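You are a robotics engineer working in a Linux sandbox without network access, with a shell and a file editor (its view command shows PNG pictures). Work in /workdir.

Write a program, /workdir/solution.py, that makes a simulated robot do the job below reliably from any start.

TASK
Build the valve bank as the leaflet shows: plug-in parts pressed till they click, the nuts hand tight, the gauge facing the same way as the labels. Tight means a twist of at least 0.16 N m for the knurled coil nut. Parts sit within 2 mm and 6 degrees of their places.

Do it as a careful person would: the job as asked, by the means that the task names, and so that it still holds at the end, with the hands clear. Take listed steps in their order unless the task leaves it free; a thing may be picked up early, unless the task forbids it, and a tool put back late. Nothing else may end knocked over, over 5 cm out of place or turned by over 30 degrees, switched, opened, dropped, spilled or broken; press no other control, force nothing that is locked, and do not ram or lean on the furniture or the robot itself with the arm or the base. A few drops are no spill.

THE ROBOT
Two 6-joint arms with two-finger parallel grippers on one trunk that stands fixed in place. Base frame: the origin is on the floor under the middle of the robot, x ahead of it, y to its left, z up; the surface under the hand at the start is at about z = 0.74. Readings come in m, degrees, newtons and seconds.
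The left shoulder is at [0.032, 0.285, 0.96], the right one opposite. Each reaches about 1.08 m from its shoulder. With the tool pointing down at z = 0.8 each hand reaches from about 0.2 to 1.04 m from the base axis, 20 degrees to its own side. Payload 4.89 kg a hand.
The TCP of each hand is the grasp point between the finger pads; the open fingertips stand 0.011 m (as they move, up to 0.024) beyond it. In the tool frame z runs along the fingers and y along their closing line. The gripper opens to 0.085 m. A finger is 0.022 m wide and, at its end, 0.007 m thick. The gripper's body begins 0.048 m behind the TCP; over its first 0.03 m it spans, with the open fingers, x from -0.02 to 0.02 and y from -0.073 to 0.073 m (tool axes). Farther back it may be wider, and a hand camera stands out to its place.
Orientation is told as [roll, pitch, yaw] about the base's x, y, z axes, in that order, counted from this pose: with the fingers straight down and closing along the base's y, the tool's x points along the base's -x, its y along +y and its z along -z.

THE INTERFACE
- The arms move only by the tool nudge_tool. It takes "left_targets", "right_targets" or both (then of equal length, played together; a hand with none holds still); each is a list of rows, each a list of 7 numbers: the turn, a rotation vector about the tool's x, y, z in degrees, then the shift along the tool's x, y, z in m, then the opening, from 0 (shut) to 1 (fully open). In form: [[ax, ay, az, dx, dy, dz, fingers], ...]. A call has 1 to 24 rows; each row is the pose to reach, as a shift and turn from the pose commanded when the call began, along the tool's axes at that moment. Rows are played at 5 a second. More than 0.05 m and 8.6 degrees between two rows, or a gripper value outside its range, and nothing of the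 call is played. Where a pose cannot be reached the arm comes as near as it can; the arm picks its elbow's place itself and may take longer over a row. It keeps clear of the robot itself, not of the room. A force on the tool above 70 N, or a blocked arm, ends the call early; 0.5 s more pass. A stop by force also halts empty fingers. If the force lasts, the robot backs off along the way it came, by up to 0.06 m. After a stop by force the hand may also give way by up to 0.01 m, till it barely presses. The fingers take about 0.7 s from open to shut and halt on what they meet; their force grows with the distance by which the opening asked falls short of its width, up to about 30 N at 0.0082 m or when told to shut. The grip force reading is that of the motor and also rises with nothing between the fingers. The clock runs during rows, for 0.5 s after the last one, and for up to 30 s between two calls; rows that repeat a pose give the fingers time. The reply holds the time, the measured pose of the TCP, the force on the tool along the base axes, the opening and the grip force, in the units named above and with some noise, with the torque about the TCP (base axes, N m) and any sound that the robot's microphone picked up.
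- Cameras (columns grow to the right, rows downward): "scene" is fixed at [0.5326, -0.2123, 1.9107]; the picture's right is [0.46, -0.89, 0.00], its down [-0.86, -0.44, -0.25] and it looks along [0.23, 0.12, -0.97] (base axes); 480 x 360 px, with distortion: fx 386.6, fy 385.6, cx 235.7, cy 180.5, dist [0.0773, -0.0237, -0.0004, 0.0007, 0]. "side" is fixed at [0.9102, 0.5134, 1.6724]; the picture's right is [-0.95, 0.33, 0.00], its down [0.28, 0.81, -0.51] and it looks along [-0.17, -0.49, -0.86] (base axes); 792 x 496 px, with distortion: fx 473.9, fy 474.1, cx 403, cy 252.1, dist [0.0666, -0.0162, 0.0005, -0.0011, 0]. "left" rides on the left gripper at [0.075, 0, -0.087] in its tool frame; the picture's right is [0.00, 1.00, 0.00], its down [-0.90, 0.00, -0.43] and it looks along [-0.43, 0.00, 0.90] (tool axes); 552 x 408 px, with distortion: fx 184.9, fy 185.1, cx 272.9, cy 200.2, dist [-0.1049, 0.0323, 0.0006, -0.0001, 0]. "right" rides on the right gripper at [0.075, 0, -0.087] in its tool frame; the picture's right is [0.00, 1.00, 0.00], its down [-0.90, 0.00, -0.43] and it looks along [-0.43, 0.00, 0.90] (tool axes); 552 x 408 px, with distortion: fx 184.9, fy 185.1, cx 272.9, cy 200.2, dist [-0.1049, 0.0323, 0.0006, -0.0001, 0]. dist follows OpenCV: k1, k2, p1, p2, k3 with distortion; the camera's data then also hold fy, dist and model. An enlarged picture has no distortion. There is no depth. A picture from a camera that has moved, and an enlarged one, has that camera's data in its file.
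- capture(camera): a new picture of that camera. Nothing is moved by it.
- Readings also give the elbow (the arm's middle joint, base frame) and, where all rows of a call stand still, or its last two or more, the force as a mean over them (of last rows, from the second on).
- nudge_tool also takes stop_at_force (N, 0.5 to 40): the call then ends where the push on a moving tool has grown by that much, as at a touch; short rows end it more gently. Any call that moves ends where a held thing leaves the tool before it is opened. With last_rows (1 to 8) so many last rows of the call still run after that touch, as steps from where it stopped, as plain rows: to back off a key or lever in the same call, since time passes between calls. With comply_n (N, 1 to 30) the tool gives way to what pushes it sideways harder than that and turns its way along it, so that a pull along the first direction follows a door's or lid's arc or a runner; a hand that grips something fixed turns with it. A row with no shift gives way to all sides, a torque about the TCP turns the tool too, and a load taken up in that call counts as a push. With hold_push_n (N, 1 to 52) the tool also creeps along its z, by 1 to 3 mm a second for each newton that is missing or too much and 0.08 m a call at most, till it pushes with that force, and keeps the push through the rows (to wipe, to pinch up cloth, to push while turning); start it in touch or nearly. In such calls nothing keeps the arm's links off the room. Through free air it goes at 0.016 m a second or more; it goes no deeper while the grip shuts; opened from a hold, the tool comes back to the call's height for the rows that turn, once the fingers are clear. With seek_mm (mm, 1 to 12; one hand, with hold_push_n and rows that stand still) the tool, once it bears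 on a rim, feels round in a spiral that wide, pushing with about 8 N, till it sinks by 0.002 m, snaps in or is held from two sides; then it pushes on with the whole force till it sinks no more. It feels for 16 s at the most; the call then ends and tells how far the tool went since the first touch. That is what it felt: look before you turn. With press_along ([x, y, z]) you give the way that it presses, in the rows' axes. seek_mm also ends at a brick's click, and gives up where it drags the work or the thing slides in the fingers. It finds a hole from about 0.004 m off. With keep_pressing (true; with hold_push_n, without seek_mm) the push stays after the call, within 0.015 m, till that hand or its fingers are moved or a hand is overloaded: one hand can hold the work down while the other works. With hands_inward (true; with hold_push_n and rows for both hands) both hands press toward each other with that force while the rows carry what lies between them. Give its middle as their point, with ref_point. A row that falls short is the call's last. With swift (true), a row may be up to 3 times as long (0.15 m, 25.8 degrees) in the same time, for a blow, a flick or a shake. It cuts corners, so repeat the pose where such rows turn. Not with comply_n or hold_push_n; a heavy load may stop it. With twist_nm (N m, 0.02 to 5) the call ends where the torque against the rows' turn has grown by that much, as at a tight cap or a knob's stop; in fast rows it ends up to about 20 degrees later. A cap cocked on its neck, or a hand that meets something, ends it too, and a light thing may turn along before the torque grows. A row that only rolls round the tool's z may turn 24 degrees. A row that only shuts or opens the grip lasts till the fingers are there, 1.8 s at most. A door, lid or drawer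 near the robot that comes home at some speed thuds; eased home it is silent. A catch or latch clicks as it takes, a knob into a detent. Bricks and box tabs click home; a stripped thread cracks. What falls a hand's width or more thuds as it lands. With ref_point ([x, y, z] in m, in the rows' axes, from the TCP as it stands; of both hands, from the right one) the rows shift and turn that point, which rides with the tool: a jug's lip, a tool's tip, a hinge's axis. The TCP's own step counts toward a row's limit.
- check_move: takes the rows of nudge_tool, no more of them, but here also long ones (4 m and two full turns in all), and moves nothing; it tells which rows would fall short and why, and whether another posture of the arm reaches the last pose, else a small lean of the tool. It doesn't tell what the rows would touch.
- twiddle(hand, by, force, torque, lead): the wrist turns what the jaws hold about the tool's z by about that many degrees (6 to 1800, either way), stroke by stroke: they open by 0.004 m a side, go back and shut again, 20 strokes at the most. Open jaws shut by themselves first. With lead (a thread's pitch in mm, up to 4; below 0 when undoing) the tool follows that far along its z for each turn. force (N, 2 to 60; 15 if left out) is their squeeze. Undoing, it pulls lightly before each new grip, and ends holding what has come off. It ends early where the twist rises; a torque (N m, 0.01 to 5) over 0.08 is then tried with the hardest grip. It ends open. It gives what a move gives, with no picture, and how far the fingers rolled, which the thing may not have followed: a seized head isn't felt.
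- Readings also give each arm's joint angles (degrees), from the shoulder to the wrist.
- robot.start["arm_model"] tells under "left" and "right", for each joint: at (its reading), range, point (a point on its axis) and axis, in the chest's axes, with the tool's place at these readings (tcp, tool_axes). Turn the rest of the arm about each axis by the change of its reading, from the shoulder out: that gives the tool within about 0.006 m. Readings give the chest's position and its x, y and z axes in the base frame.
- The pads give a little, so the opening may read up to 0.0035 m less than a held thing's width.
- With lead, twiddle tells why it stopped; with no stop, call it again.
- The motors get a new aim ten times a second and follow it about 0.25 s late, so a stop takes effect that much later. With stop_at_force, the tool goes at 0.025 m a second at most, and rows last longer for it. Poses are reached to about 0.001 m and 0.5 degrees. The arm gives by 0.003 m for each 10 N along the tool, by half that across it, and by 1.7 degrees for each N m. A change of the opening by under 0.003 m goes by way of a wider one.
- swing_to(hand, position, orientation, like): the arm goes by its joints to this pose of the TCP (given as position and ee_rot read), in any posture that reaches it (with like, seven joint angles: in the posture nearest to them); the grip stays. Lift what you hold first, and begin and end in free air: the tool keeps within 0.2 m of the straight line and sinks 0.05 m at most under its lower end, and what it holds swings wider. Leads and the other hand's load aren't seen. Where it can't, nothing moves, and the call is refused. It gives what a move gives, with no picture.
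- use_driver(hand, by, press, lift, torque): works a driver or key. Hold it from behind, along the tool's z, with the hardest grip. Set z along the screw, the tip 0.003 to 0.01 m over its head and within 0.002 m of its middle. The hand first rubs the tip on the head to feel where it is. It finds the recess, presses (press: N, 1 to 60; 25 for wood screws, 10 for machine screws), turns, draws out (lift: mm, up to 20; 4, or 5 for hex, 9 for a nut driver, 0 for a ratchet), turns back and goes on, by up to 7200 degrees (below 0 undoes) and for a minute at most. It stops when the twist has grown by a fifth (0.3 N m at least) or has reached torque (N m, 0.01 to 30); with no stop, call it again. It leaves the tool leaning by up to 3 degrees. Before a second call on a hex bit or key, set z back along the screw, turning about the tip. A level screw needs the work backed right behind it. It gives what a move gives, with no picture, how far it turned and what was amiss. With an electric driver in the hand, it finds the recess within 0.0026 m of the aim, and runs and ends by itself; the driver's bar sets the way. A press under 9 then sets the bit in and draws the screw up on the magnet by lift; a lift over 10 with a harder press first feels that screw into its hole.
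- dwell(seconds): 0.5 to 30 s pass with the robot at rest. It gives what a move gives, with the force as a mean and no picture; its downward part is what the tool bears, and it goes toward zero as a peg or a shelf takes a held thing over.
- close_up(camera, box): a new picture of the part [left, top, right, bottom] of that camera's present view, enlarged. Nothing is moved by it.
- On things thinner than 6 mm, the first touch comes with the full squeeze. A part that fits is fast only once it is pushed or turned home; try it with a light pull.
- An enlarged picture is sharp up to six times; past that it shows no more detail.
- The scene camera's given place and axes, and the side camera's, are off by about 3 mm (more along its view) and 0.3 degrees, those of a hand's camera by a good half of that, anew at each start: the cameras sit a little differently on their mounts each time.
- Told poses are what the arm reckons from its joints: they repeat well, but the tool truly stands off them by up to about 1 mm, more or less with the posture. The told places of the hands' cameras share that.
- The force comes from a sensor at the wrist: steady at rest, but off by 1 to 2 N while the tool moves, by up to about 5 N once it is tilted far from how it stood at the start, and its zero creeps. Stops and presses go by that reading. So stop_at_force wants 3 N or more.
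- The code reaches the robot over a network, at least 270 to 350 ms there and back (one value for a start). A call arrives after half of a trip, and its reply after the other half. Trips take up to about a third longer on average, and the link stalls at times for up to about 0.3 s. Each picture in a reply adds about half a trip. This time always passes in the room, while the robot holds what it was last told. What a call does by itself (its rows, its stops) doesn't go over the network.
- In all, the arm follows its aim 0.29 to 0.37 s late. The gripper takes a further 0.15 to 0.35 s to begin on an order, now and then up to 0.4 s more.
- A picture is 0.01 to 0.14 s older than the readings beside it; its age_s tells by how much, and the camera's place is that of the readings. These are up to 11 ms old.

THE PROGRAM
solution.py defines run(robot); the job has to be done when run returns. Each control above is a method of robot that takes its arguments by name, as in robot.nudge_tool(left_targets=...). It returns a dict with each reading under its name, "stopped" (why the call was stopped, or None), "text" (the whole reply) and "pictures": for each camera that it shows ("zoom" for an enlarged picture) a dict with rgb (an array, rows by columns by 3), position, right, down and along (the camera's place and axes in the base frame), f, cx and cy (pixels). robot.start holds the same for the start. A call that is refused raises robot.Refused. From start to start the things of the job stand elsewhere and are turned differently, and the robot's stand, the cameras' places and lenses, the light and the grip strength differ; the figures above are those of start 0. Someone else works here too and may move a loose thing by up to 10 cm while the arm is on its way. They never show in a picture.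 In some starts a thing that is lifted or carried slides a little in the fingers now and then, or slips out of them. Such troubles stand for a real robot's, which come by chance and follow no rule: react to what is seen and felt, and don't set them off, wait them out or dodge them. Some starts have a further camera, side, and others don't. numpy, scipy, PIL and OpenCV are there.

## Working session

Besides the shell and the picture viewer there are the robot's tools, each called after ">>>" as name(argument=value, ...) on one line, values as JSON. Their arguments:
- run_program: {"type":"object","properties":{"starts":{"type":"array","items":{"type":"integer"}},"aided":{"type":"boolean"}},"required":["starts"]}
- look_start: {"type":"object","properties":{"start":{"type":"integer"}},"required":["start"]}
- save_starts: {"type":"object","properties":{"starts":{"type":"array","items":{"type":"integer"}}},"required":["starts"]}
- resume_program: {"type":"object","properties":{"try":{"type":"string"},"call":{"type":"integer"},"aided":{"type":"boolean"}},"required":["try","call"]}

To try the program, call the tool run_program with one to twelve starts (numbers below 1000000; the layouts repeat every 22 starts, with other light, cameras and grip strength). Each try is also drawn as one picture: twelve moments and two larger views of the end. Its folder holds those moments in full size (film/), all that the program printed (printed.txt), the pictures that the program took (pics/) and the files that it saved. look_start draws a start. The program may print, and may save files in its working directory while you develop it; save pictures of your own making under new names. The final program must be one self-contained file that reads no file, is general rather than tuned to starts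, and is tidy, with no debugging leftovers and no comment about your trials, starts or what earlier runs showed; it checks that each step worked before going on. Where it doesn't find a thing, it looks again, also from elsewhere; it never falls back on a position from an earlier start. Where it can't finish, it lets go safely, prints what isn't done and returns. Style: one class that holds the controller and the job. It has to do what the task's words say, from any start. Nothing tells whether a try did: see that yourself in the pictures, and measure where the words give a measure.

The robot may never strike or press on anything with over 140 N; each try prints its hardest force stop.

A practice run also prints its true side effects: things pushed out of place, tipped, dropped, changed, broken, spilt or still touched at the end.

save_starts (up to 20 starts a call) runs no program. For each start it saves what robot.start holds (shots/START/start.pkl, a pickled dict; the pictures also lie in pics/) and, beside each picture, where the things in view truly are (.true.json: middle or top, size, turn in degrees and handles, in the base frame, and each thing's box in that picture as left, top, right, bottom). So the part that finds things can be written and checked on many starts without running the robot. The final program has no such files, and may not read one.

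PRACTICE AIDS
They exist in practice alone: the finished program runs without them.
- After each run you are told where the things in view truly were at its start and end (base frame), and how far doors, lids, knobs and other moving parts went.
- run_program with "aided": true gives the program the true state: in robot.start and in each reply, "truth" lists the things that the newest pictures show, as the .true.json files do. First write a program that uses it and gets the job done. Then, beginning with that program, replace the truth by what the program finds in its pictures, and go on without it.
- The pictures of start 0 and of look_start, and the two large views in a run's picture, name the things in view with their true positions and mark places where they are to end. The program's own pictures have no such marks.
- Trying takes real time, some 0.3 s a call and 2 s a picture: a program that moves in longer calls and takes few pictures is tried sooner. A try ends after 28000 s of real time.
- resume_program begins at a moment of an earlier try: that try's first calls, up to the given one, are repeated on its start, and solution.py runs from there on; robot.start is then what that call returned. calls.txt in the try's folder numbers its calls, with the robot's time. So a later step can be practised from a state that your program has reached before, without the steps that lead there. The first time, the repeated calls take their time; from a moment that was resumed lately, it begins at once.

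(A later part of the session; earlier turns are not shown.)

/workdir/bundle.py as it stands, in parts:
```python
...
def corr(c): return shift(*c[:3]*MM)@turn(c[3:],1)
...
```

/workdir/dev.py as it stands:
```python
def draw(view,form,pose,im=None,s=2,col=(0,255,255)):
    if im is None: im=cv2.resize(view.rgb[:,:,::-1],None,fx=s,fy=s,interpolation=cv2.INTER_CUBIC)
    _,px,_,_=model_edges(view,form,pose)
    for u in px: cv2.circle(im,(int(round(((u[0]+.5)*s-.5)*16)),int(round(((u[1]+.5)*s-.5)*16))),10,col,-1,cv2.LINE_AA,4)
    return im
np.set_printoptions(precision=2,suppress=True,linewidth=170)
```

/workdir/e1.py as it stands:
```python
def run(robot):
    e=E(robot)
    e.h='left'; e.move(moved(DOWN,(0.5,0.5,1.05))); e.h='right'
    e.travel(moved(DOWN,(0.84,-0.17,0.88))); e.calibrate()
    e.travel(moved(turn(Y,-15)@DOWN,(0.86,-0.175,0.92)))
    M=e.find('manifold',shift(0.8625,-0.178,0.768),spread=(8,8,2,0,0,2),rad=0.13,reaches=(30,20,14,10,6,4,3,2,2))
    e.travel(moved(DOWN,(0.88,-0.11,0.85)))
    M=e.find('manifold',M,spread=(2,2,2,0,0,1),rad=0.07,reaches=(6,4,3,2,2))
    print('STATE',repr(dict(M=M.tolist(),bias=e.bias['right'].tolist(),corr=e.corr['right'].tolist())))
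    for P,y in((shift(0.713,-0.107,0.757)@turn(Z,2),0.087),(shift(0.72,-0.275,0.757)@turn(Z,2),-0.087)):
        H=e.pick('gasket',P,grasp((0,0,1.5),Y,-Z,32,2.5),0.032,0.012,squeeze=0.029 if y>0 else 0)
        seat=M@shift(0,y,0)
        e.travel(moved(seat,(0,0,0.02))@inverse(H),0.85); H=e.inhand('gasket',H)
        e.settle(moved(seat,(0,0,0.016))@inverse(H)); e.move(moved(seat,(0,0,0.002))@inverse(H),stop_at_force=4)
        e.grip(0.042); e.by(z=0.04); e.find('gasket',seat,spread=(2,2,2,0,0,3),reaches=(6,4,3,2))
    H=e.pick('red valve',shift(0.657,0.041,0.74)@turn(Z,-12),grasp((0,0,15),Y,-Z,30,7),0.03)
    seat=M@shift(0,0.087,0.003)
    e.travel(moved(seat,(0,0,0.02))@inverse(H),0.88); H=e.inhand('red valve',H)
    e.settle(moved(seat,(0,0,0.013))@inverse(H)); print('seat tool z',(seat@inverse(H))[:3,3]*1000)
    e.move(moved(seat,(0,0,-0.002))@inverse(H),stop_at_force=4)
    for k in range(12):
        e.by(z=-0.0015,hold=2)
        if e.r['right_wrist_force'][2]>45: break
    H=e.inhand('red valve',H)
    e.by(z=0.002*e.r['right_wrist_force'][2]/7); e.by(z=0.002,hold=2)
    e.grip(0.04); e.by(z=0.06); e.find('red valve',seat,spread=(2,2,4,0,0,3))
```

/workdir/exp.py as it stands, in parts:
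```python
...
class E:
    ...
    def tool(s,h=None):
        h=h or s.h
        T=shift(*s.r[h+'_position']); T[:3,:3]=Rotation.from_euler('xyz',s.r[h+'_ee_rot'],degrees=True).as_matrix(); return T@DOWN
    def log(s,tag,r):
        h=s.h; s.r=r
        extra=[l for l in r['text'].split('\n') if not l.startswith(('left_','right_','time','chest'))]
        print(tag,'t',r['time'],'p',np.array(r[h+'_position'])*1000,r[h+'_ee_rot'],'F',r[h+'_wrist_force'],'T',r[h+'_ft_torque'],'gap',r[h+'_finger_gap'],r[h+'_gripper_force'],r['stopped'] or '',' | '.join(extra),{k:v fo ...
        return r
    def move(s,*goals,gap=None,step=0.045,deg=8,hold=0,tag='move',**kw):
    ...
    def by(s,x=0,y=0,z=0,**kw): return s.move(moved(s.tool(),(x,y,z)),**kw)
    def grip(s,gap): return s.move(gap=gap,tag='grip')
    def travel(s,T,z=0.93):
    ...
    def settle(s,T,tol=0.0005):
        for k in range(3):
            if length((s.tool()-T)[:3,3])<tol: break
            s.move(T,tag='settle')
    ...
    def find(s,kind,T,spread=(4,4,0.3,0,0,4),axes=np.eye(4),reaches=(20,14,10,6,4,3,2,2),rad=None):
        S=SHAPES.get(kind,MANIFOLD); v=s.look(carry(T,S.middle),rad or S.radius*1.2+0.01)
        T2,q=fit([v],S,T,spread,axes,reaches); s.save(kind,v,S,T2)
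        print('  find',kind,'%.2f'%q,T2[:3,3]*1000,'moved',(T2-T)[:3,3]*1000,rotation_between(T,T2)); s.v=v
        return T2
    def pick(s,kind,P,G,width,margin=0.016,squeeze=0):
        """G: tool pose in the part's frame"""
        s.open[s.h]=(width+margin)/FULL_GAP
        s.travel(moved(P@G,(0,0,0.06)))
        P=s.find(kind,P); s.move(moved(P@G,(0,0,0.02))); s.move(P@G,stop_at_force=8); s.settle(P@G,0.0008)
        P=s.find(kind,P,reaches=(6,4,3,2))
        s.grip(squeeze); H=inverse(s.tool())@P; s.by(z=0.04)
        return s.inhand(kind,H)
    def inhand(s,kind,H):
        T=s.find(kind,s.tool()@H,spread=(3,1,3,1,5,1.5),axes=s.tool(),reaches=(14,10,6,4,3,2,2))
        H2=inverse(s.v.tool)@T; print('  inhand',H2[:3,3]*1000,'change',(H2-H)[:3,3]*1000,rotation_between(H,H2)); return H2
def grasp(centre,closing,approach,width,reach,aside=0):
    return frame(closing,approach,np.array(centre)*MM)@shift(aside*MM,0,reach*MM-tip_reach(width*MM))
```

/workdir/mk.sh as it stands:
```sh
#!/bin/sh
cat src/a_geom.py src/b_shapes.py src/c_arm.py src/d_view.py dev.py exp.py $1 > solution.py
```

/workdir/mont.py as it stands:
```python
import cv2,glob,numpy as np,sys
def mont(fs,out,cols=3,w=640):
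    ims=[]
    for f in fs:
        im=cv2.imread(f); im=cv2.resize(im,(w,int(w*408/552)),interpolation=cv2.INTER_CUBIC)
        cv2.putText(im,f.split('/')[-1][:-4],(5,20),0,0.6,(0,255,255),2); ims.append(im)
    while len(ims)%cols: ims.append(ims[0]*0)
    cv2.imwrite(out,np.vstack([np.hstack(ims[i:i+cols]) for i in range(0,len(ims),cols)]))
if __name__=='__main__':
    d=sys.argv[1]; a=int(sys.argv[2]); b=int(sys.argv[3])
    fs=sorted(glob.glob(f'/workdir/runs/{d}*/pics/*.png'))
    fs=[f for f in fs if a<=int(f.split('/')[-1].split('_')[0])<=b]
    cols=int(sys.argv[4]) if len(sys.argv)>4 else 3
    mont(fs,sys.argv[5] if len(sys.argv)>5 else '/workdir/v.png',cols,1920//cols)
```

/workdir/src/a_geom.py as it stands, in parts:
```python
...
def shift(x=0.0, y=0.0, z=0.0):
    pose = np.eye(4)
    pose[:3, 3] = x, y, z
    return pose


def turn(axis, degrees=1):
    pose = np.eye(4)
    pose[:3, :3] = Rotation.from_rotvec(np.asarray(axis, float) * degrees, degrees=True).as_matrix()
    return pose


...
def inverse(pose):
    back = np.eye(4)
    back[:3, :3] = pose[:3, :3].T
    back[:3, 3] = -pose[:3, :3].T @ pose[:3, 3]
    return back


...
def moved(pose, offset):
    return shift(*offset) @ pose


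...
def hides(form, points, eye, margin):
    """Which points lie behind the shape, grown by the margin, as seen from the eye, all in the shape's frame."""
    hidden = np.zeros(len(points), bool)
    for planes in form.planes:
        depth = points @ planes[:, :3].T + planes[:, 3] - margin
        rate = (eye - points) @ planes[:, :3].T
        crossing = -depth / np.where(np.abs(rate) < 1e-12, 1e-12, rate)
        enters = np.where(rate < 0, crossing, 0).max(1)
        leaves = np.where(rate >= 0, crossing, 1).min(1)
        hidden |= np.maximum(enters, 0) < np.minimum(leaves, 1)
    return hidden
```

```bash
cd /workdir && cat > pr.sh <<'E'
#!/bin/sh
sed -e 's/right joints allow[^|]*\]//; s/left joints allow[^|]*\]//; s/{"right.*//; s/{"left.*//' /workdir/runs/$1*/printed.txt | cut -c1-${2:-170}
E
chmod +x pr.sh; ./pr.sh 006 | head -64; cat > om.py <<'E'
import sys,glob
from mont import mont
fs=sorted(glob.glob(f'/workdir/runs/{sys.argv[1]}*/o[0-9]*.png'))
fs=[f for f in fs if int(sys.argv[2])<=int(f.split('/')[-1][1:4])<=int(sys.argv[3])]
c=int(sys.argv[4]); mont(fs,'/workdir/v.png',c,min(1920//c,800))
E
python3 om.py 006 1 20 4
```

```text
move t 1.9 p [ 499.3  499.6 1050.1] [-0.2, -0.2, 0.0] F [-0.4, -0.2, 0.6] T [0.04, -0.04, 0.01] gap 0.0853 0.0  }
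travel t 5.1 p [ 840.4 -170.4  880.4] [0.0, 0.0, -0.1] F [-0.4, 0.0, -0.3] T [0.0, -0.05, 0.02] gap 0.0853 0.0  }
dwell t 6.4 p [ 840.2 -170.4  880.4] [0.0, 0.0, -0.1] F [-0.6, -0.4, -0.1] T [0.05, -0.08, 0.02] gap 0.0853 0.1   
  look: picture tool - reading [-0.24 -1.01  0.16]
calib 0.7675289070720943 [-0.36  1.43 -1.67] [-0.24 -1.01  0.16]
travel t 9.4 p [ 860.3 -174.8  920. ] [0.0, -15.0, 0.0] F [-0.1, -0.5, 0.0] T [0.06, -0.02, 0.04] gap 0.0853 0.1  }
  look: picture tool - reading [-0.3   0.05  0.14]
  find manifold 0.00 [ 862.5 -178.   768. ] moved [0. 0. 0.] [0. 0. 0.]
travel t 12.2 p [ 879.6 -110.3  849.5] [0.1, -0.1, -0.1] F [0.1, -0.5, 0.1] T [0.08, 0.02, 0.02] gap 0.0853 0.1  }
  look: picture tool - reading [-0.12  0.21  0.26]
  find manifold 0.00 [ 862.5 -178.   768. ] moved [0. 0. 0.] [0. 0. 0.]
STATE {'M': [[1.0, 0.0, 0.0, 0.8625], [0.0, 1.0, 0.0, -0.178], [0.0, 0.0, 1.0, 0.768], [0.0, 0.0, 0.0, 1.0]], 'bias': [-0.0002436394959236532, -0.001013995478333557, 0.00
travel t 15.6 p [ 712.7 -107.1  840. ] [0.0, 0.3, 2.2] F [-0.3, -0.1, 0.0] T [0.01, -0.04, 0.01] gap 0.0444 0.2  }
  look: picture tool - reading [-0.07 -0.5  -0.06]
  find gasket 0.00 [ 713. -107.  757.] moved [0. 0. 0.] [0. 0. 0.]
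move t 17.3 p [ 713.3 -107.2  799.2] [0.1, -0.2, 2.1] F [-0.3, -0.2, -0.2] T [0.03, -0.03, 0.02] gap 0.0444 0.1  }
move t 19.1 p [ 713.4 -107.   779.2] [0.1, -0.2, 2.2] F [-0.4, -0.1, 0.2] T [0.0, -0.04, 0.02] gap 0.0444 0.1  }
  look: picture tool - reading [ 0.04 -0.23 -0.04]
  find gasket 0.00 [ 713. -107.  757.] moved [0. 0. 0.] [0. 0. 0.]
grip t 21.1 p [ 713.3 -107.   779.3] [0.0, 0.1, 1.8] F [-0.4, -0.1, 0.2] T [0.01, -0.05, 0.0] gap 0.0321 6.9  }
move t 22.3 p [ 713.5 -106.9  819.5] [0.0, 0.0, 1.8] F [0.0, -0.1, -0.5] T [0.0, 0.02, 0.0] gap 0.0321 5.9  }
  look: picture tool - reading [-0.17 -0.33  0.29]
  find gasket 0.00 [ 713.24 -106.9   797.2 ] moved [0. 0. 0.] [0. 0. 0.]
  inhand [ 0.04  0.34 22.59] change [-0.22  0.33  0.29] [ 0.01 -0.11 -0.01]
travel t 25.1 p [862.7 -90.9 810.6] [0.0, 0.1, -0.2] F [0.1, -0.1, -0.1] T [0.02, 0.01, 0.03] gap 0.0321 6.6  }
  look: picture tool - reading [-0.47 -0.06 -0.06]
  find gasket 0.00 [862.62 -90.56 788.01] moved [0. 0. 0.] [-0. -0. -0.]
  inhand [-0.42  0.4  22.53] change [-0.47  0.07 -0.06] [-0.02  0.02  0.02]
settle t 26.8 p [861.3 -91.4 806.3] [0.0, 0.0, -0.2] F [-0.2, -0.2, 0.2] T [0.04, -0.02, 0.03] gap 0.0321 6.3  }
settle t 28.0 p [862.4 -91.8 806.3] [-0.2, 0.5, -0.2] F [-0.4, -0.1, -0.2] T [0.02, -0.05, 0.01] gap 0.0321 6.3  }
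settle t 29.1 p [861.9 -90.8 806.3] [0.0, 0.0, -0.2] F [-0.4, -0.3, -0.1] T [0.05, -0.05, 0.02] gap 0.0321 6.5  }
move t 30.7 p [862.  -91.9 800.1] [0.0, 0.1, -0.2] F [0.0, -0.2, 0.4] T [0.05, 0.03, 0.01] gap 0.0321 6.3 stopped in row 1 (right hand): the force on the tool changed by 
grip t 32.5 p [862.1 -91.9 800.5] [0.0, 0.0, -0.2] F [-0.4, -0.2, 0.0] T [0.03, -0.03, 0.01] gap 0.0416 0.1  }
move t 33.7 p [861.8 -91.7 840.2] [0.0, 0.0, -0.2] F [-0.3, 0.0, -0.5] T [0.01, -0.02, 0.01] gap 0.0416 0.0  }
  look: picture tool - reading [ 0.16 -0.18  0.46]
  find gasket 0.00 [862.5 -91.  768. ] moved [0. 0. 0.] [0. 0. 0.]
travel t 37.9 p [ 721.  -275.4  840.3] [0.0, 0.5, 2.1] F [0.2, -0.1, 0.4] T [0.01, 0.04, 0.02] gap 0.0435 0.0  }
  look: picture tool - reading [-0.45 -0.07  0.1 ]
  find gasket 0.00 [ 720. -275.  757.] moved [0. 0. 0.] [0. 0. 0.]
move t 39.5 p [ 720.3 -274.5  799.6] [0.2, 0.0, 2.1] F [0.3, -0.7, -0.3] T [0.1, 0.05, 0.02] gap 0.0435 0.0  }
move t 41.3 p [ 719.2 -275.1  779.5] [-0.3, -0.2, 2.1] F [-0.1, -0.1, 0.0] T [0.04, 0.0, 0.03] gap 0.0435 0.0  }
settle t 42.5 p [ 720.6 -275.   779.6] [0.2, -0.1, 1.6] F [-0.5, -0.2, -0.2] T [0.03, -0.07, 0.02] gap 0.0435 0.0  }
  look: picture tool - reading [-0.14  0.02  0.08]
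  find gasket 0.00 [ 720. -275.  757.] moved [0. 0. 0.] [0. 0. 0.]
grip t 45.5 p [ 720.5 -275.1  779.6] [0.2, -0.1, 1.6] F [-0.3, -0.1, 0.3] T [0.03, -0.05, 0.02] gap 0.0323 21.9  }
move t 46.6 p [ 720.3 -275.   818.7] [0.2, 0.0, 1.6] F [0.0, -0.4, -0.5] T [0.05, 0.0, 0.01] gap 0.0323 21.0  }
  look: picture tool - reading [ 0.34 -0.02  0.36]
  find gasket 0.00 [ 719.76 -274.9   796.1 ] moved [0. 0. 0.] [0. 0. 0.]
  inhand [ 0.88  0.08 22.96] change [0.34 0.05 0.36] [-0.06  0.02 -0.03]
travel t 49.4 p [ 863.9 -264.8  811.9] [0.2, -0.1, -0.4] F [0.1, -0.1, -0.1] T [0.01, 0.03, 0.02] gap 0.0323 21.9  }
  look: picture tool - reading [-0.24 -0.23 -0.05]
  find gasket 0.00 [ 863.06 -264.63  788.94] moved [0. 0. 0.] [-0. -0.  0.]
  inhand [ 0.6   0.32 22.91] change [-0.28  0.24 -0.05] [-0.03 -0.09  0.02]
settle t 51.0 p [ 862.8 -265.5  806.7] [0.2, -0.1, -0.4] F [-0.2, 0.1, -0.2] T [-0.01, -0.02, 0.03] gap 0.0323 21.8  }
move t 52.6 p [ 863.  -265.3  801.3] [0.2, -0.1, -0.4] F [-0.2, -0.2, 0.5] T [0.01, 0.02, 0.03] gap 0.0323 21.4 stopped in row 1 (right hand): the force on the tool chang
grip t 54.7 p [ 863.  -265.3  801.1] [-0.1, -0.2, -0.4] F [-0.2, 0.0, -0.6] T [0.0, -0.02, 0.03] gap 0.0416 0.1  }
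move t 55.9 p [ 862.9 -265.5  841.2] [-0.1, -0.2, -0.4] F [-0.1, 0.1, -0.5] T [0.0, 0.0, 0.01] gap 0.0416 0.0  }
  look: picture tool - reading [0.21 0.17 0.08]
  find gasket 0.00 [ 862.5 -265.   768. ] moved [0. 0. 0.] [0. 0. 0.]
travel t 60.7 p [656.6  40.8 832.1] [-0.3, 0.0, -11.7] F [-0.4, 0.2, -0.3] T [-0.03, -0.05, 0.03] gap 0.0456 0.1  }
  look: picture tool - reading [-0.19 -0.19 -0.13]
  find red valve 0.00 [657.  41. 740.] moved [0. 0. 0.] [0. 0. 0.]
move t 62.6 p [656.8  40.7 791.6] [0.2, 0.2, -12.3] F [0.0, 0.0, 0.1] T [0.01, 0.0, 0.03] gap 0.0456 0.0  }
move t 64.4 p [657.2  40.9 771.3] [-0.1, -0.3, -11.9] F [0.3, -0.3, -0.1] T [0.04, 0.06, 0.02] gap 0.0456 0.0  }
```

View /workdir/v.png

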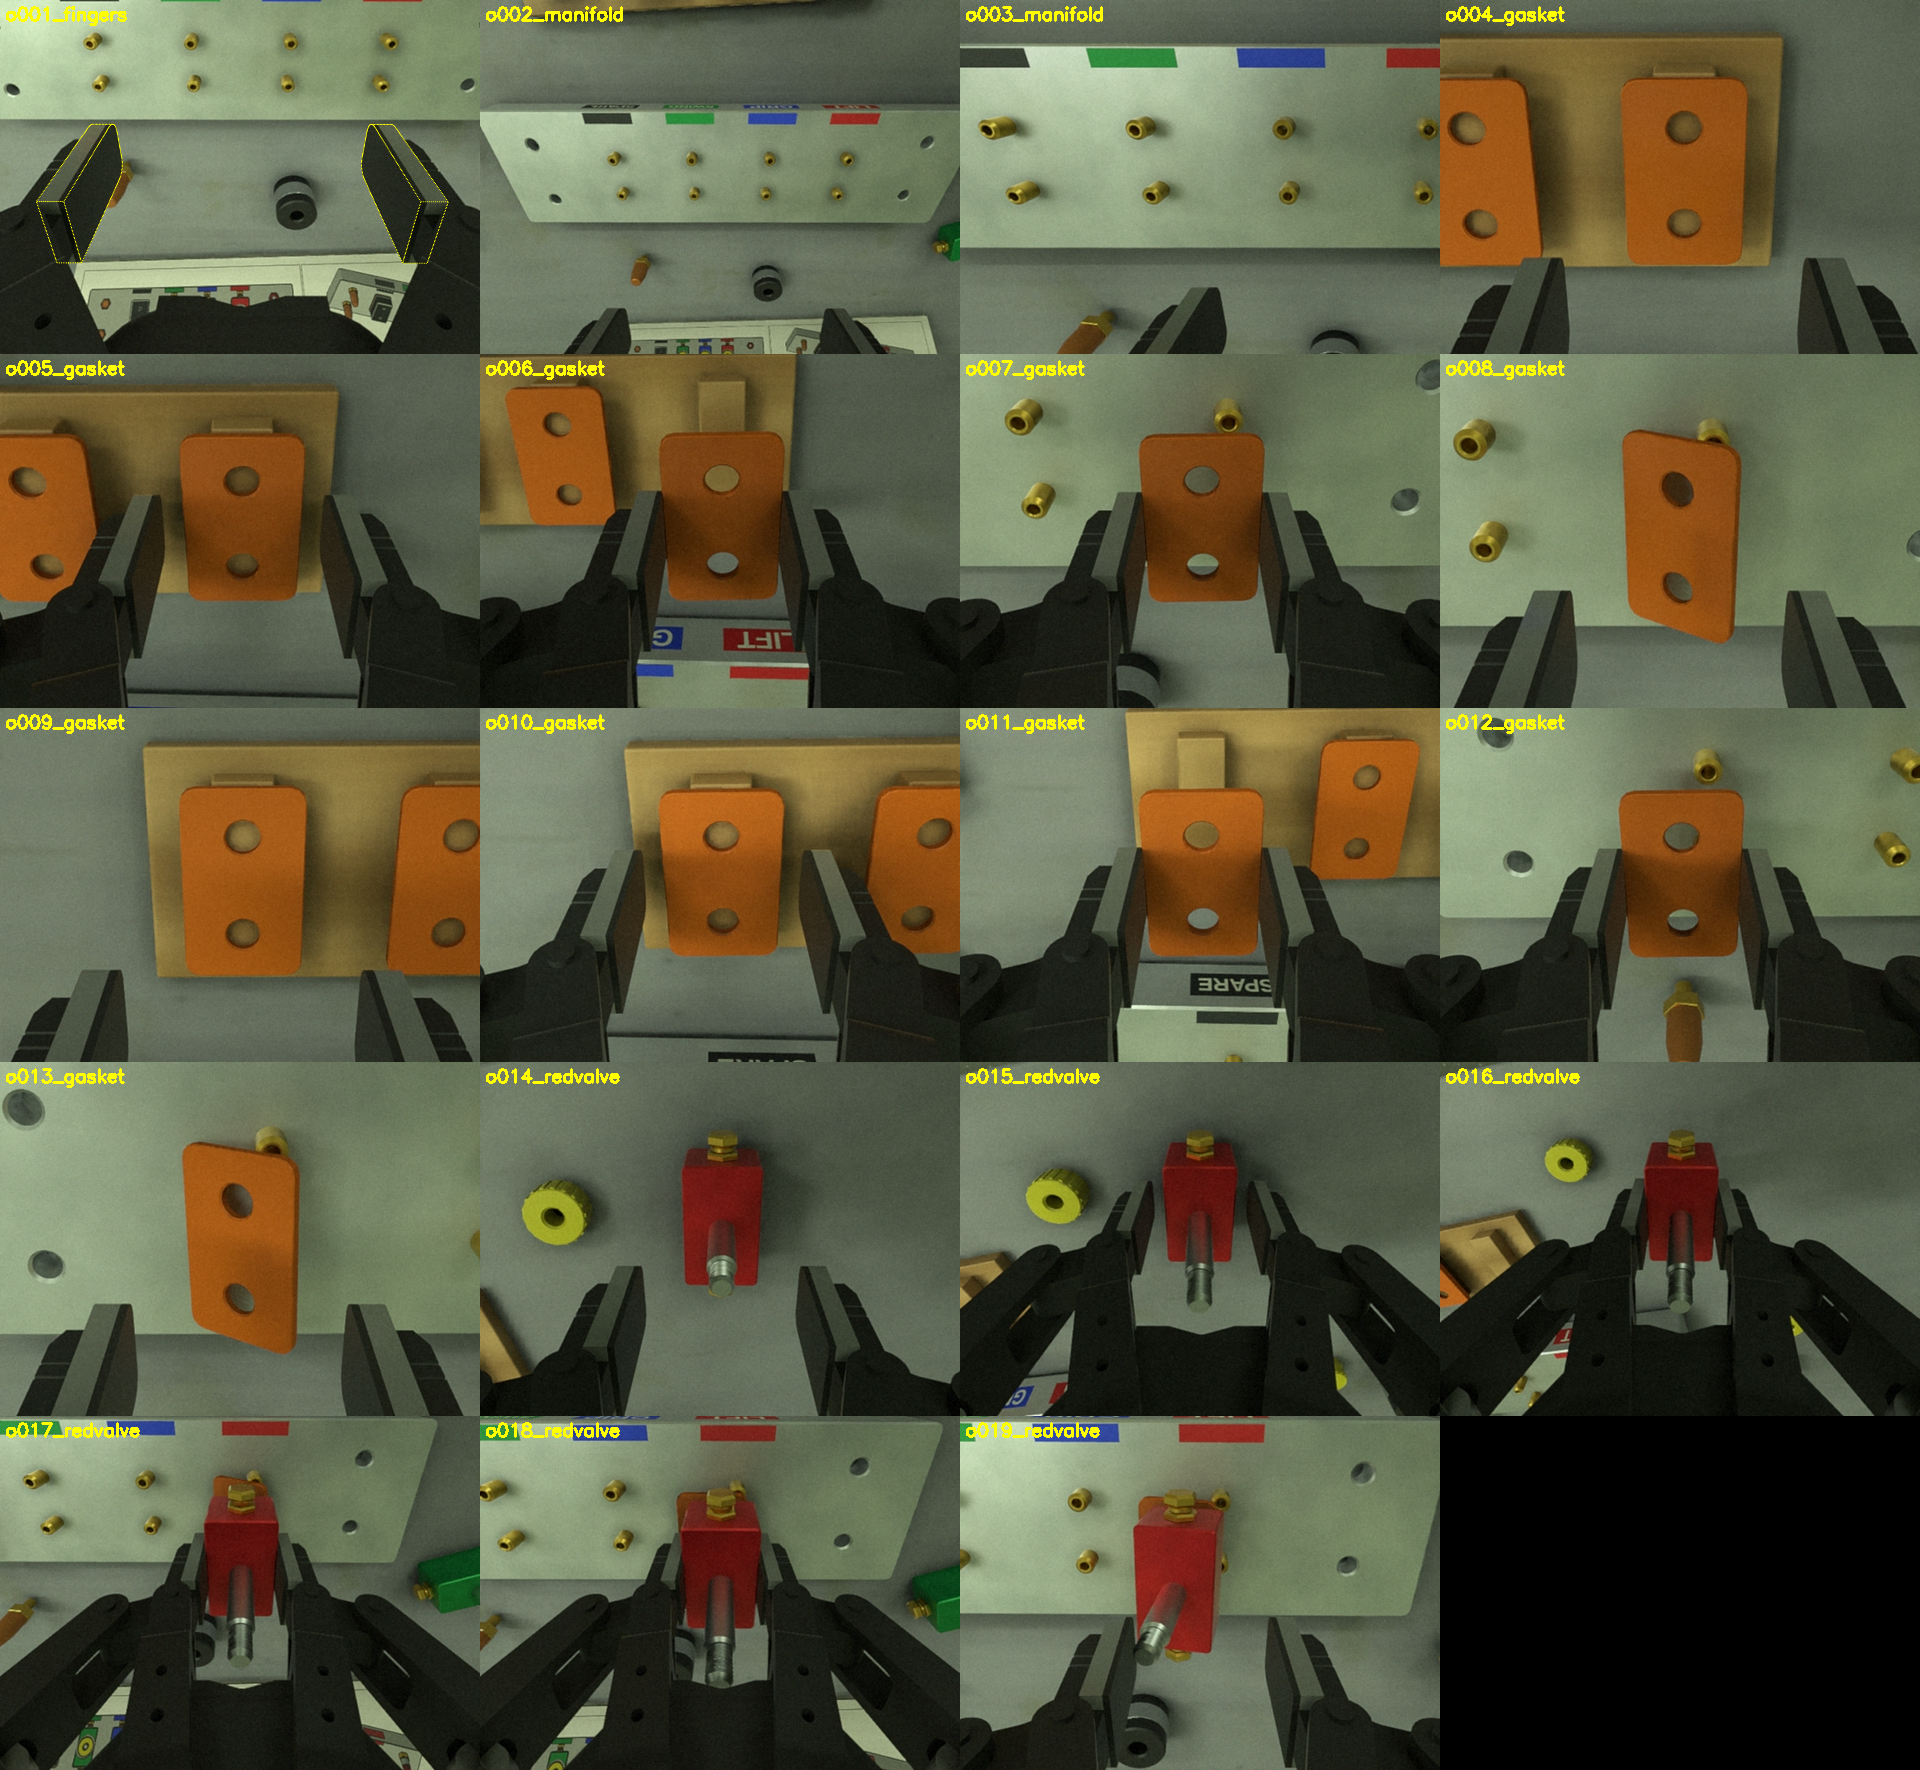

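```bash
cd /workdir && python3 - <<'E'
s=open('src/a_geom.py').read()
s=s.replace("""    for planes in form.planes:
        depth = points""","""    for planes in form.planes:
        if (planes[:, :3] @ eye + planes[:, 3]).max() < 0.01:
            continue
        depth = points""")
open('src/a_geom.py','w').write(s)
s=open('exp.py').read()
s=s.replace("if not l.startswith(('left_','right_','time','chest'))","if not l.startswith(('left','right','time','chest'))").replace("('left_','right_','time','chest','text'","('left','right','time','chest','text'")
open('exp.py','w').write(s)
E
sed -i 's/shift(0.8625,-0.178,0.768)/shift(0.8625,-0.172,0.768)/' e1.py; ./mk.sh e1.py
```

```text
(no output)
```

>>> run_program(starts=[4])

```text
start 4: the program ran to its end; ended at 102 s after 72 calls; force stops 0; side effects: none; picture: runs/007_start4/film.png
truly, at the start (base frame, m): valve gasket middle [0.713, -0.107, 0.758], turned -88.0 degrees; valve gasket middle [0.715, -0.163, 0.758], turned -88.0 degrees; valve gasket middle [0.718, -0.219, 0.758], turned -88.0 degrees; valve gasket middle [0.72, -0.275, 0.758], turned -88.0 degrees; solenoid coil middle [0.983, 0.318, 0.755], turned -127.0 degrees; solenoid coil middle [0.845, 0.154, 0.755], turned 24.0 degrees; solenoid coil middle [0.982, -0.127, 0.755], turned -5.0 degrees; plug-in valve middle [0.657, 0.041, 0.773], turned -102.0 degrees; plug-in valve middle [0.645, 0.247, 0.773], turned -41.0 degrees; plug-in valve middle [0.92, 0.075, 0.773], turned 21.0 degrees; knurled coil nut middle [0.711, 0.294, 0.746], turned 106.0 degrees; knurled coil nut middle [0.839, 0.101, 0.746], turned 96.0 degrees; knurled coil nut middle [0.644, -0.029, 0.746], turned -37.0 degrees; blanking block middle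 [0.717, -0.396, 0.748], turned -147.0 degrees; manifold gauge middle [0.825, -0.409, 0.751], turned 80.0 degrees; supply coupling middle [0.648, -0.191, 0.758], turned -158.0 degrees
truly, at the end (base frame, m): valve gasket middle [0.85, -0.084, 0.769], turned -90.0 degrees; valve gasket middle [0.715, -0.163, 0.758], turned -88.0 degrees; valve gasket middle [0.718, -0.219, 0.758], turned -88.0 degrees; valve gasket middle [0.85, -0.257, 0.77], turned -90.0 degrees; solenoid coil middle [0.983, 0.318, 0.755], turned -127.0 degrees; solenoid coil middle [0.845, 0.154, 0.755], turned 24.0 degrees; solenoid coil middle [0.982, -0.127, 0.755], turned -5.0 degrees; plug-in valve middle [0.85, -0.083, 0.804], turned -90.0 degrees; plug-in valve middle [0.645, 0.247, 0.773], turned -41.0 degrees; plug-in valve middle [0.92, 0.075, 0.773], turned 21.0 degrees; knurled coil nut middle [0.711, 0.294, 0.746], turned 106.0 degrees; knurled coil nut middle [0.839, 0.101, 0.746], turned 96.0 degrees; knurled coil nut middle [0.644, -0.029, 0.746], turned -37.0 degrees; blanking block middle [0.717, -0.396, 0.748], turned -147.0 degrees; manifold gauge middle [0.825, -0.409, 0.751], turned 80.0 degrees; supply coupling middle [0.648, -0.191, 0.758], turned -158.0 degrees
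 -0.4, -2.2] T [0.04, -0.02, 0.07] gap 0.03 21.8 stopped in row 1 (right hand): the force on the tool changed by as much as was asked; the commanded pose now lies on the row's line, as far along as the tool got stopped in row 1 (right hand): the force on the tool changed by as much as was asked; the commanded pose now lies on the row's line, as far along as the tool got 
move t 76.5 p [851.1 -83.6 807.3] [-0.1, 0.6, 0.3] F [0.4, -2.7, -0.8] T [-0.09, 0.02, 0.08] gap 0.03 21.8   
move t 78.1 p [851.1 -83.8 807.3] [0.1, 0.5, 0.3] F [2.7, -0.1, 2.5] T [0.01, 0.09, 0.05] gap 0.03 21.3   
move t 79.7 p [851.1 -83.6 807.3] [-0.1, 0.5, 0.2] F [-0.7, -3.1, 4.8] T [-0.09, 0.04, 0.06] gap 0.03 22.1   
move t 81.3 p [851.2 -83.6 807. ] [-0.1, 0.6, 0.2] F [-2.7, -1.7, 7.7] T [-0.04, -0.01, 0.03] gap 0.03 21.4   
move t 82.9 p [850.9 -83.6 806.3] [0.0, 0.6, 0.2] F [0.2, -0.7, 8.4] T [0.0, 0.0, 0.03] gap 0.03 22.3   
move t 84.5 p [850.9 -83.5 806. ] [0.0, 0.5, 0.2] F [-0.1, -1.0, 10.5] T [0.02, 0.03, 0.01] gap 0.03 21.6   
move t 86.0 p [851.  -83.5 805.8] [0.0, 0.5, 0.2] F [-0.4, -0.9, 12.2] T [-0.02, 0.06, 0.01] gap 0.03 21.7   
move t 87.6 p [851.  -83.5 805.3] [0.0, 0.5, 0.2] F [-0.6, -1.2, 14.0] T [-0.04, 0.11, 0.03] gap 0.03 22.2   
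move t 89.2 p [850.9 -83.3 801.8] [0.0, 0.5, 0.2] F [-0.4, -0.9, 11.0] T [-0.03, -0.02, 0.04] gap 0.03 21.5  heard: snap {'heard': 'snap'}
move t 90.9 p [850.8 -83.3 801.6] [-0.1, 0.4, 0.2] F [-1.8, -1.6, 14.0] T [-0.01, -0.03, 0.03] gap 0.03 21.7   
move t 92.5 p [850.8 -83.3 801.6] [0.0, 0.5, 0.2] F [-2.3, -1.7, 16.3] T [-0.01, 0.0, 0.01] gap 0.03 21.6   
move t 94.0 p [850.9 -83.2 800.4] [0.0, 0.4, 0.1] F [-2.0, -1.8, 16.4] T [0.01, 0.05, -0.03] gap 0.03 21.3   
  look: picture tool - reading [ 0.18  0.13 -0.11]
  find red valve 0.90 [851.06 -83.18 770.12] moved [0.05 0.06 1.32] [-0.25 -0.29  0.1 ]
  inhand [-0.23 -0.1  30.17] change [ 0.09 -0.06 -1.43] [ 0.23 -0.39 -0.08]
move t 95.7 p [850.9 -83.2 800.4] [0.0, 0.5, 0.1] F [0.1, -1.1, 9.6] T [0.0, 0.1, -0.02] gap 0.03 21.9   
move t 97.3 p [850.9 -83.2 800.4] [0.0, 0.5, 0.1] F [1.7, -0.2, 4.6] T [0.0, 0.07, -0.01] gap 0.03 22.0   
grip t 99.8 p [850.9 -83.2 800.4] [0.0, 0.5, 0.1] F [0.1, -0.1, -0.3] T [0.03, 0.01, 0.03] gap 0.0396 0.0   
move t 101.2 p [850.  -83.6 856.8] [0.0, 0.5, 0.1] F [0.2, -0.4, -0.2] T [0.06, 0.02, -0.01] gap 0.0396 0.1   
  look: picture tool - reading [0.42 0.01 0.16]
  find red valve 0.90 [850.59 -83.4  770.67] moved [ 0.34  0.07 -0.49] [0.   0.   0.09]
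```

```bash
cd /workdir && ./pr.sh 007 150 | grep -v -e '^travel' -e 'look:' -e '^grip' | head -52; grep STATE runs/007*/printed.txt; tail -4 runs/007*/calls.txt | cut -c1-200; python3 om.py 007 2 19 6
```

```text
move t 1.9 p [ 499.9  499.9 1050. ] [-0.2, -0.2, 0.0] F [0.0, -0.2, 0.4] T [0.05, 0.0, 0.01] gap 0.0853 0.0   
dwell t 6.4 p [ 839.9 -169.9  880.1] [0.0, 0.0, -0.1] F [-0.6, -0.4, 0.0] T [0.05, -0.08, 0.02] gap 0.0853 0.1   
calib 0.7695546343518462 [-0.36  1.43 -1.67] [-0.44 -1.21  0.17]
  find manifold 0.50 [ 851.85 -170.12  767.62] moved [-10.65   1.88  -0.38] [0.   0.   0.89]
  find manifold 0.78 [ 850.28 -170.47  768.16] moved [-1.57 -0.35  0.53] [ 0.    0.   -0.87]
STATE {'M': [[0.9999999537984481, -0.0003039787838729221, 0.0, 0.8502756278304717], [0.0003039787838729207, 0.9999999537984481, 0.0, -0.17046833416479
  find gasket 0.86 [ 713.36 -106.68  757.1 ] moved [0.36 0.32 0.1 ] [0.   0.   0.39]
move t 17.6 p [ 713.2 -106.7  799.2] [0.0, 0.0, 2.5] F [-0.1, -0.3, -0.2] T [0.04, 0.0, 0.03] gap 0.0444 0.1   
move t 19.4 p [ 713.2 -106.6  779.2] [0.0, 0.0, 2.5] F [-0.1, -0.1, 0.2] T [0.02, 0.0, 0.02] gap 0.0444 0.0   
  find gasket 0.94 [ 713.2  -106.9   756.96] moved [-0.16 -0.22 -0.14] [0.   0.   0.07]
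move t 22.7 p [ 713.4 -106.5  819.4] [0.0, 0.0, 2.6] F [-0.3, -0.2, -0.3] T [0.03, -0.02, 0.01] gap 0.0321 6.5   
  find gasket 0.70 [ 713.12 -106.32  797.28] moved [-0.38  0.48  0.02] [ 0.77 -1.45 -0.28]
  inhand [ 0.52  0.03 22.07] change [ 0.61  0.33 -0.07] [-0.69 -1.54  0.22]
  find gasket 0.71 [850.45 -84.19 787.64] moved [ 0.62 -0.07 -0.92] [ 0.41 -0.16  0.05]
  inhand [ 0.25  0.03 22.5 ] change [-0.27  0.    0.43] [-0.33 -0.19 -0.11]
settle t 27.1 p [851.7 -83.  806.4] [-0.8, 1.7, 0.1] F [-0.4, -0.5, -0.1] T [0.09, -0.05, 0.02] gap 0.0321 7.0   
settle t 28.3 p [850.9 -83.7 806.3] [-0.8, 1.7, 0.1] F [0.1, -0.2, 0.0] T [0.04, 0.04, 0.02] gap 0.0321 6.5   
settle t 29.5 p [851.5 -82.3 806.5] [-1.3, 1.5, 0.0] F [-0.4, -0.2, -0.1] T [0.05, -0.05, 0.01] gap 0.0321 6.3   
move t 31.1 p [851.1 -83.4 792.9] [-0.9, 1.7, 0.1] F [-0.4, -0.2, 0.2] T [0.03, -0.03, 0.02] gap 0.0321 6.5   
move t 33.9 p [851.  -83.9 833.1] [-0.8, 1.7, 0.1] F [-0.4, 0.3, 0.0] T [-0.03, -0.03, 0.01] gap 0.042 0.1   
  find gasket 0.79 [851.07 -84.14 767.54] moved [ 0.82 -0.67 -0.62] [0.   0.   0.04]
  find gasket 0.84 [ 720.48 -274.51  757.12] moved [0.48 0.49 0.12] [0.   0.   0.38]
move t 39.9 p [ 720.2 -274.1  799.2] [-0.1, -0.2, 2.2] F [0.1, -0.2, -0.1] T [0.04, 0.02, 0.01] gap 0.0435 0.0   
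move t 41.7 p [ 720.6 -275.1  779.4] [0.4, -0.1, 2.7] F [-0.2, -0.2, -0.1] T [0.03, -0.01, 0.02] gap 0.0435 0.1   
  find gasket 0.94 [ 720.51 -274.64  757.06] moved [ 0.03 -0.13 -0.06] [0.   0.   0.04]
move t 45.0 p [ 720.2 -274.3  819.2] [0.3, 0.1, 2.6] F [-0.2, -0.4, -0.4] T [0.05, -0.02, -0.01] gap 0.0321 22.3   
  find gasket 0.67 [ 719.74 -274.09  797.39] moved [-0.3  -0.2   0.53] [-0.69 -1.39  0.39]
  inhand [ 0.89  0.01 22.13] change [ 0.78 -0.3  -0.21] [ 0.67 -1.42 -0.38]
  find gasket 0.71 [ 851.57 -257.74  788.29] moved [ 0.12 -0.04 -0.7 ] [-0.49 -0.26 -0.17]
  inhand [ 0.5  -0.01 22.7 ] change [-0.38 -0.02  0.57] [ 0.46 -0.28  0.13]
settle t 49.4 p [ 851.3 -258.   806.4] [1.3, 1.8, -0.3] F [0.0, -0.1, -0.2] T [0.01, 0.01, 0.03] gap 0.0321 22.0   
move t 50.9 p [ 851.4 -257.9  792.6] [1.5, 1.3, 0.2] F [-0.1, 0.1, -0.1] T [-0.01, 0.0, 0.03] gap 0.0321 21.8   
move t 53.7 p [ 850.4 -258.   832.2] [1.8, 1.4, 0.2] F [-0.2, -0.4, -0.4] T [0.07, -0.01, 0.01] gap 0.0416 0.0   
  find gasket 0.79 [ 850.65 -256.84  767.24] moved [ 0.34  0.63 -0.92] [ 0.   0.  -0.1]
  find red valve 0.92 [658.04  40.64 739.88] moved [ 1.04 -0.36 -0.12] [ 0.   0.  -0.2]
move t 59.8 p [658.2  40.7 791.6] [-0.2, 0.1, -12.4] F [0.1, -0.1, -0.2] T [0.02, 0.01, 0.03] gap 0.0456 0.1   
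move t 61.6 p [658.4  40.5 771.3] [0.3, -0.1, -12.0] F [0.0, 0.3, -0.4] T [-0.04, 0.0, 0.01] gap 0.0456 0.0   
  find red valve 0.91 [658.03  40.38 739.8 ] moved [-0.01 -0.26 -0.08] [ 0.    0.   -0.02]
move t 65.1 p [657.8  40.6 811.1] [0.3, -0.1, -12.0] F [-0.5, 0.0, -1.6] T [0.0, -0.06, 0.0] gap 0.03 21.2   
  find red valve 0.90 [658.52  40.39 779.36] moved [ 0.88 -0.14 -0.64] [ 0.1  -0.87 -0.02]
  inhand [-0.5  -0.02 31.71] change [-0.69  0.25  0.61] [-0.33 -0.9  -0.04]
  find red valve 0.92 [850.54 -83.97 791.37] moved [0.12 0.25 0.08] [ 0.05  0.09 -0.05]
  inhand [-0.33 -0.04 31.59] change [ 0.17 -0.02 -0.12] [ 0.    0.   -0.03]
settle t 70.8 p [850.1 -82.8 815.6] [-0.3, 1.0, 0.4] F [-0.1, 0.1, -1.1] T [-0.02, -0.02, 0.03] gap 0.03 22.1   
settle t 72.0 p [850.5 -84.1 816. ] [-0.3, 1.0, 0.3] F [0.0, 0.0, -1.1] T [0.0, 0.01, 0.03] gap 0.03 21.5   
settle t 73.2 p [851.  -82.7 815.7] [0.3, 0.7, -0.1] F [-0.3, -0.1, -1.5] T [0.02, -0.03, 0.03] gap 0.03 22.0   
seat tool z [850.36 -83.36 802.75]
move t 74.9 p [851.1 -83.8 807.2] [0.0, 0.5, 0.3] F [0.7, -0.4, -2.2] T [0.04, -0.02, 0.07] gap 0.03 21.8 stopped in row 1 (right hand): the force on 
move t 76.5 p [851.1 -83.6 807.3] [-0.1, 0.6, 0.3] F [0.4, -2.7, -0.8] T [-0.09, 0.02, 0.08] gap 0.03 21.8   
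move t 78.1 p [851.1 -83.8 807.3] [0.1, 0.5, 0.3] F [2.7, -0.1, 2.5] T [0.01, 0.09, 0.05] gap 0.03 21.3   
move t 79.7 p [851.1 -83.6 807.3] [-0.1, 0.5, 0.2] F [-0.7, -3.1, 4.8] T [-0.09, 0.04, 0.06] gap 0.03 22.1   
move t 81.3 p [851.2 -83.6 807. ] [-0.1, 0.6, 0.2] F [-2.7, -1.7, 7.7] T [-0.04, -0.01, 0.03] gap 0.03 21.4   
STATE {'M': [[0.9999999537984481, -0.0003039787838729221, 0.0, 0.8502756278304717], [0.0003039787838729207, 0.9999999537984481, 0.0, -0.17046833416479545], [0.0, 0.0, 0.9999999999999996, 0.7681564382269854], [0.0, 0.0, 0.0, 1.0]], 'bias': [-0.00043988030367236863, -0.0012089065329892457, 0.0001658157783143155], 'corr': [[0.9999994806997556, 0.0009096395164485805, 0.0004595173222351839, -0.00036397365417295763], [-0.0009100584167749609, 0.9999991698198486, 0.0009122243650251859, 0.001426693708717515], [-0.0004586871454227294, -0.0009126420789133704, 0.9999994783451331, -0.0016702254398744815], [0.0, 0.0, 0.0, 1.0]]}
69 97.3 s nudge_tool
70 99.8 s nudge_tool
71 101.2 s nudge_tool
72 101.4 s close_up
```

View /workdir/v.png

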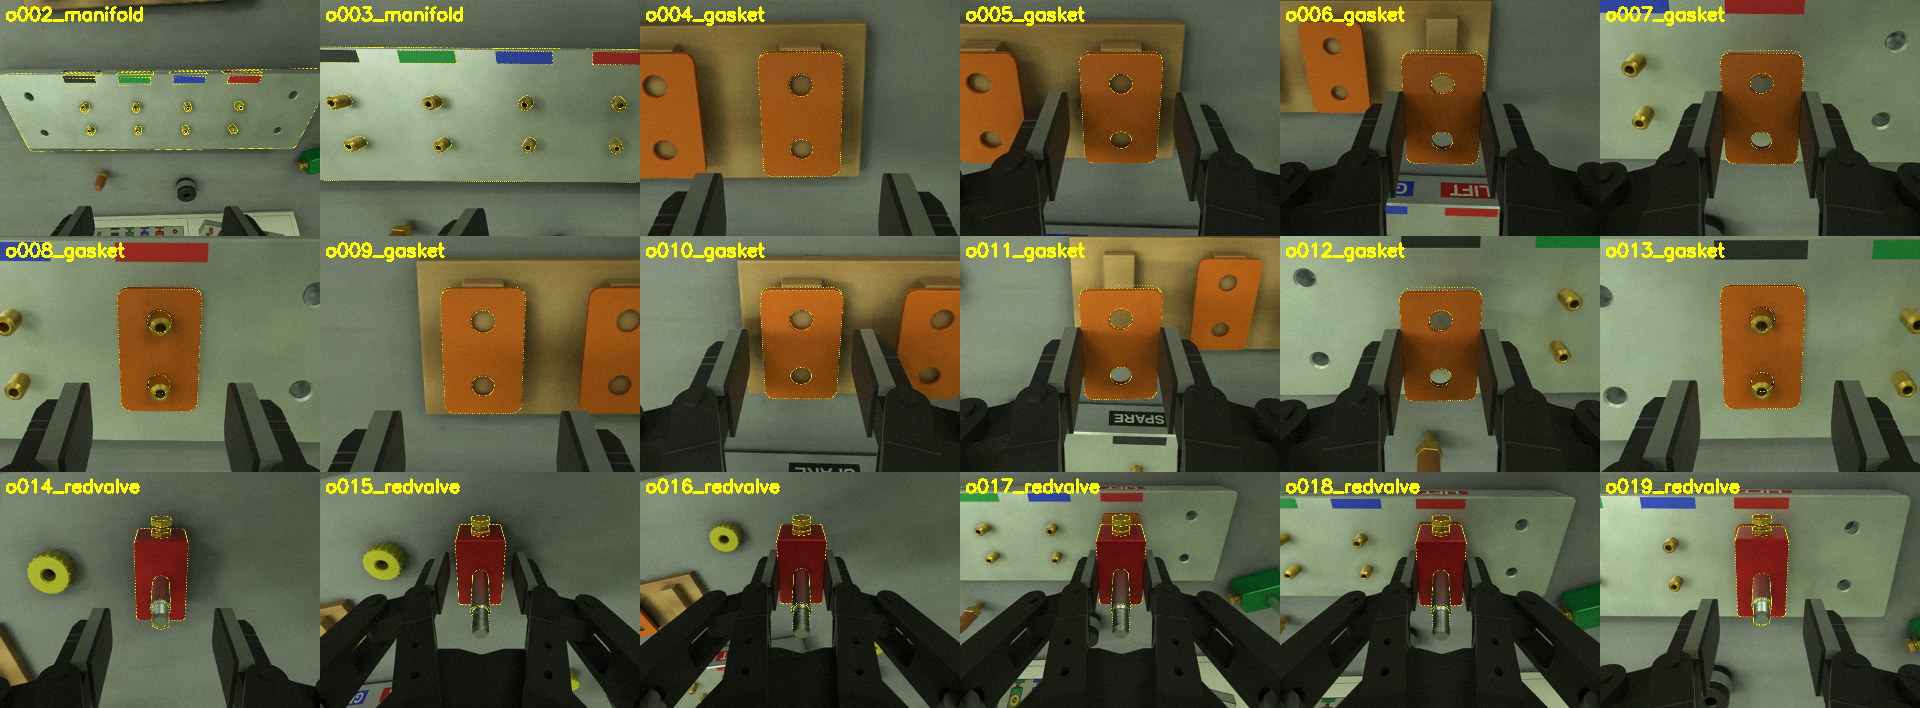

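```bash
cd /workdir && cat >> exp.py <<'E'
def resume(robot,st):
    e=E(robot); e.bias['right']=np.array(st['bias']); e.corr['right']=np.array(st['corr']); return e,np.array(st['M'])
E
grep STATE runs/007*/printed.txt | sed 's/STATE /ST=/' >> exp.py; sed -i "s/r\['stopped'\] or '',' | '.join(extra),/' | '.join(extra)[:230].replace('the force on the tool changed by as much as was asked; the commanded pose now lies on the row\\\\'s line, as far along as the tool got','FORCE'),/; s/        print('  look: pic.*/        pass/; s/spread=(3,1,3,1,5,1.5)/spread=(1,0.5,1,0.3,1,0.3)/" exp.py; cat > e2.py <<'E'
def run(robot):
    e,M=resume(robot,ST)
    a=np.radians(20)
    H=e.pick('coil',shift(0.982,-0.127,0.74)@turn(Z,8),grasp((0,0,17),Y,(np.sin(a),0,-np.cos(a)),32,9),0.032)
    seat=M@shift(0,0.087,0.029)
    e.travel(moved(seat,(0,0,0.05))@inverse(H),0.92); H=e.inhand('coil',H)
    e.settle(moved(seat,(0,0,0.044))@inverse(H),0.0008); print('seat tool z',(seat@inverse(H))[:3,3]*1000)
    e.move(moved(seat,(0,0,-0.003))@inverse(H),stop_at_force=5)
    e.grip(0.044); e.by(z=0.06); e.find('coil',seat,spread=(2,2,4,0,0,0))
    H=e.pick('nut',shift(0.644,-0.029,0.74),grasp((0,0,6),Y,-Z,25.5,4.5),0.0255)
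    seat=M@shift(0,0.087,0.059)@turn(Z,120)
    e.travel(moved(seat,(0,0,0.02))@inverse(H),0.9); H=e.inhand('nut',H)
    e.settle(moved(seat,(0,0,0.014))@inverse(H),0.0008); print('seat tool z',(seat@inverse(H))[:3,3]*1000)
    e.move(moved(seat,(0,0,-0.003))@inverse(H),stop_at_force=4)
    H=e.inhand('nut',H)
    for k in range(5):
        e.move(e.tool()@turn(Z,48),deg=23,hold_push_n=4,twist_nm=0.1,tag='turn')
    H=e.inhand('nut',H)
E
./mk.sh e2.py
```

```text
(no output)
```

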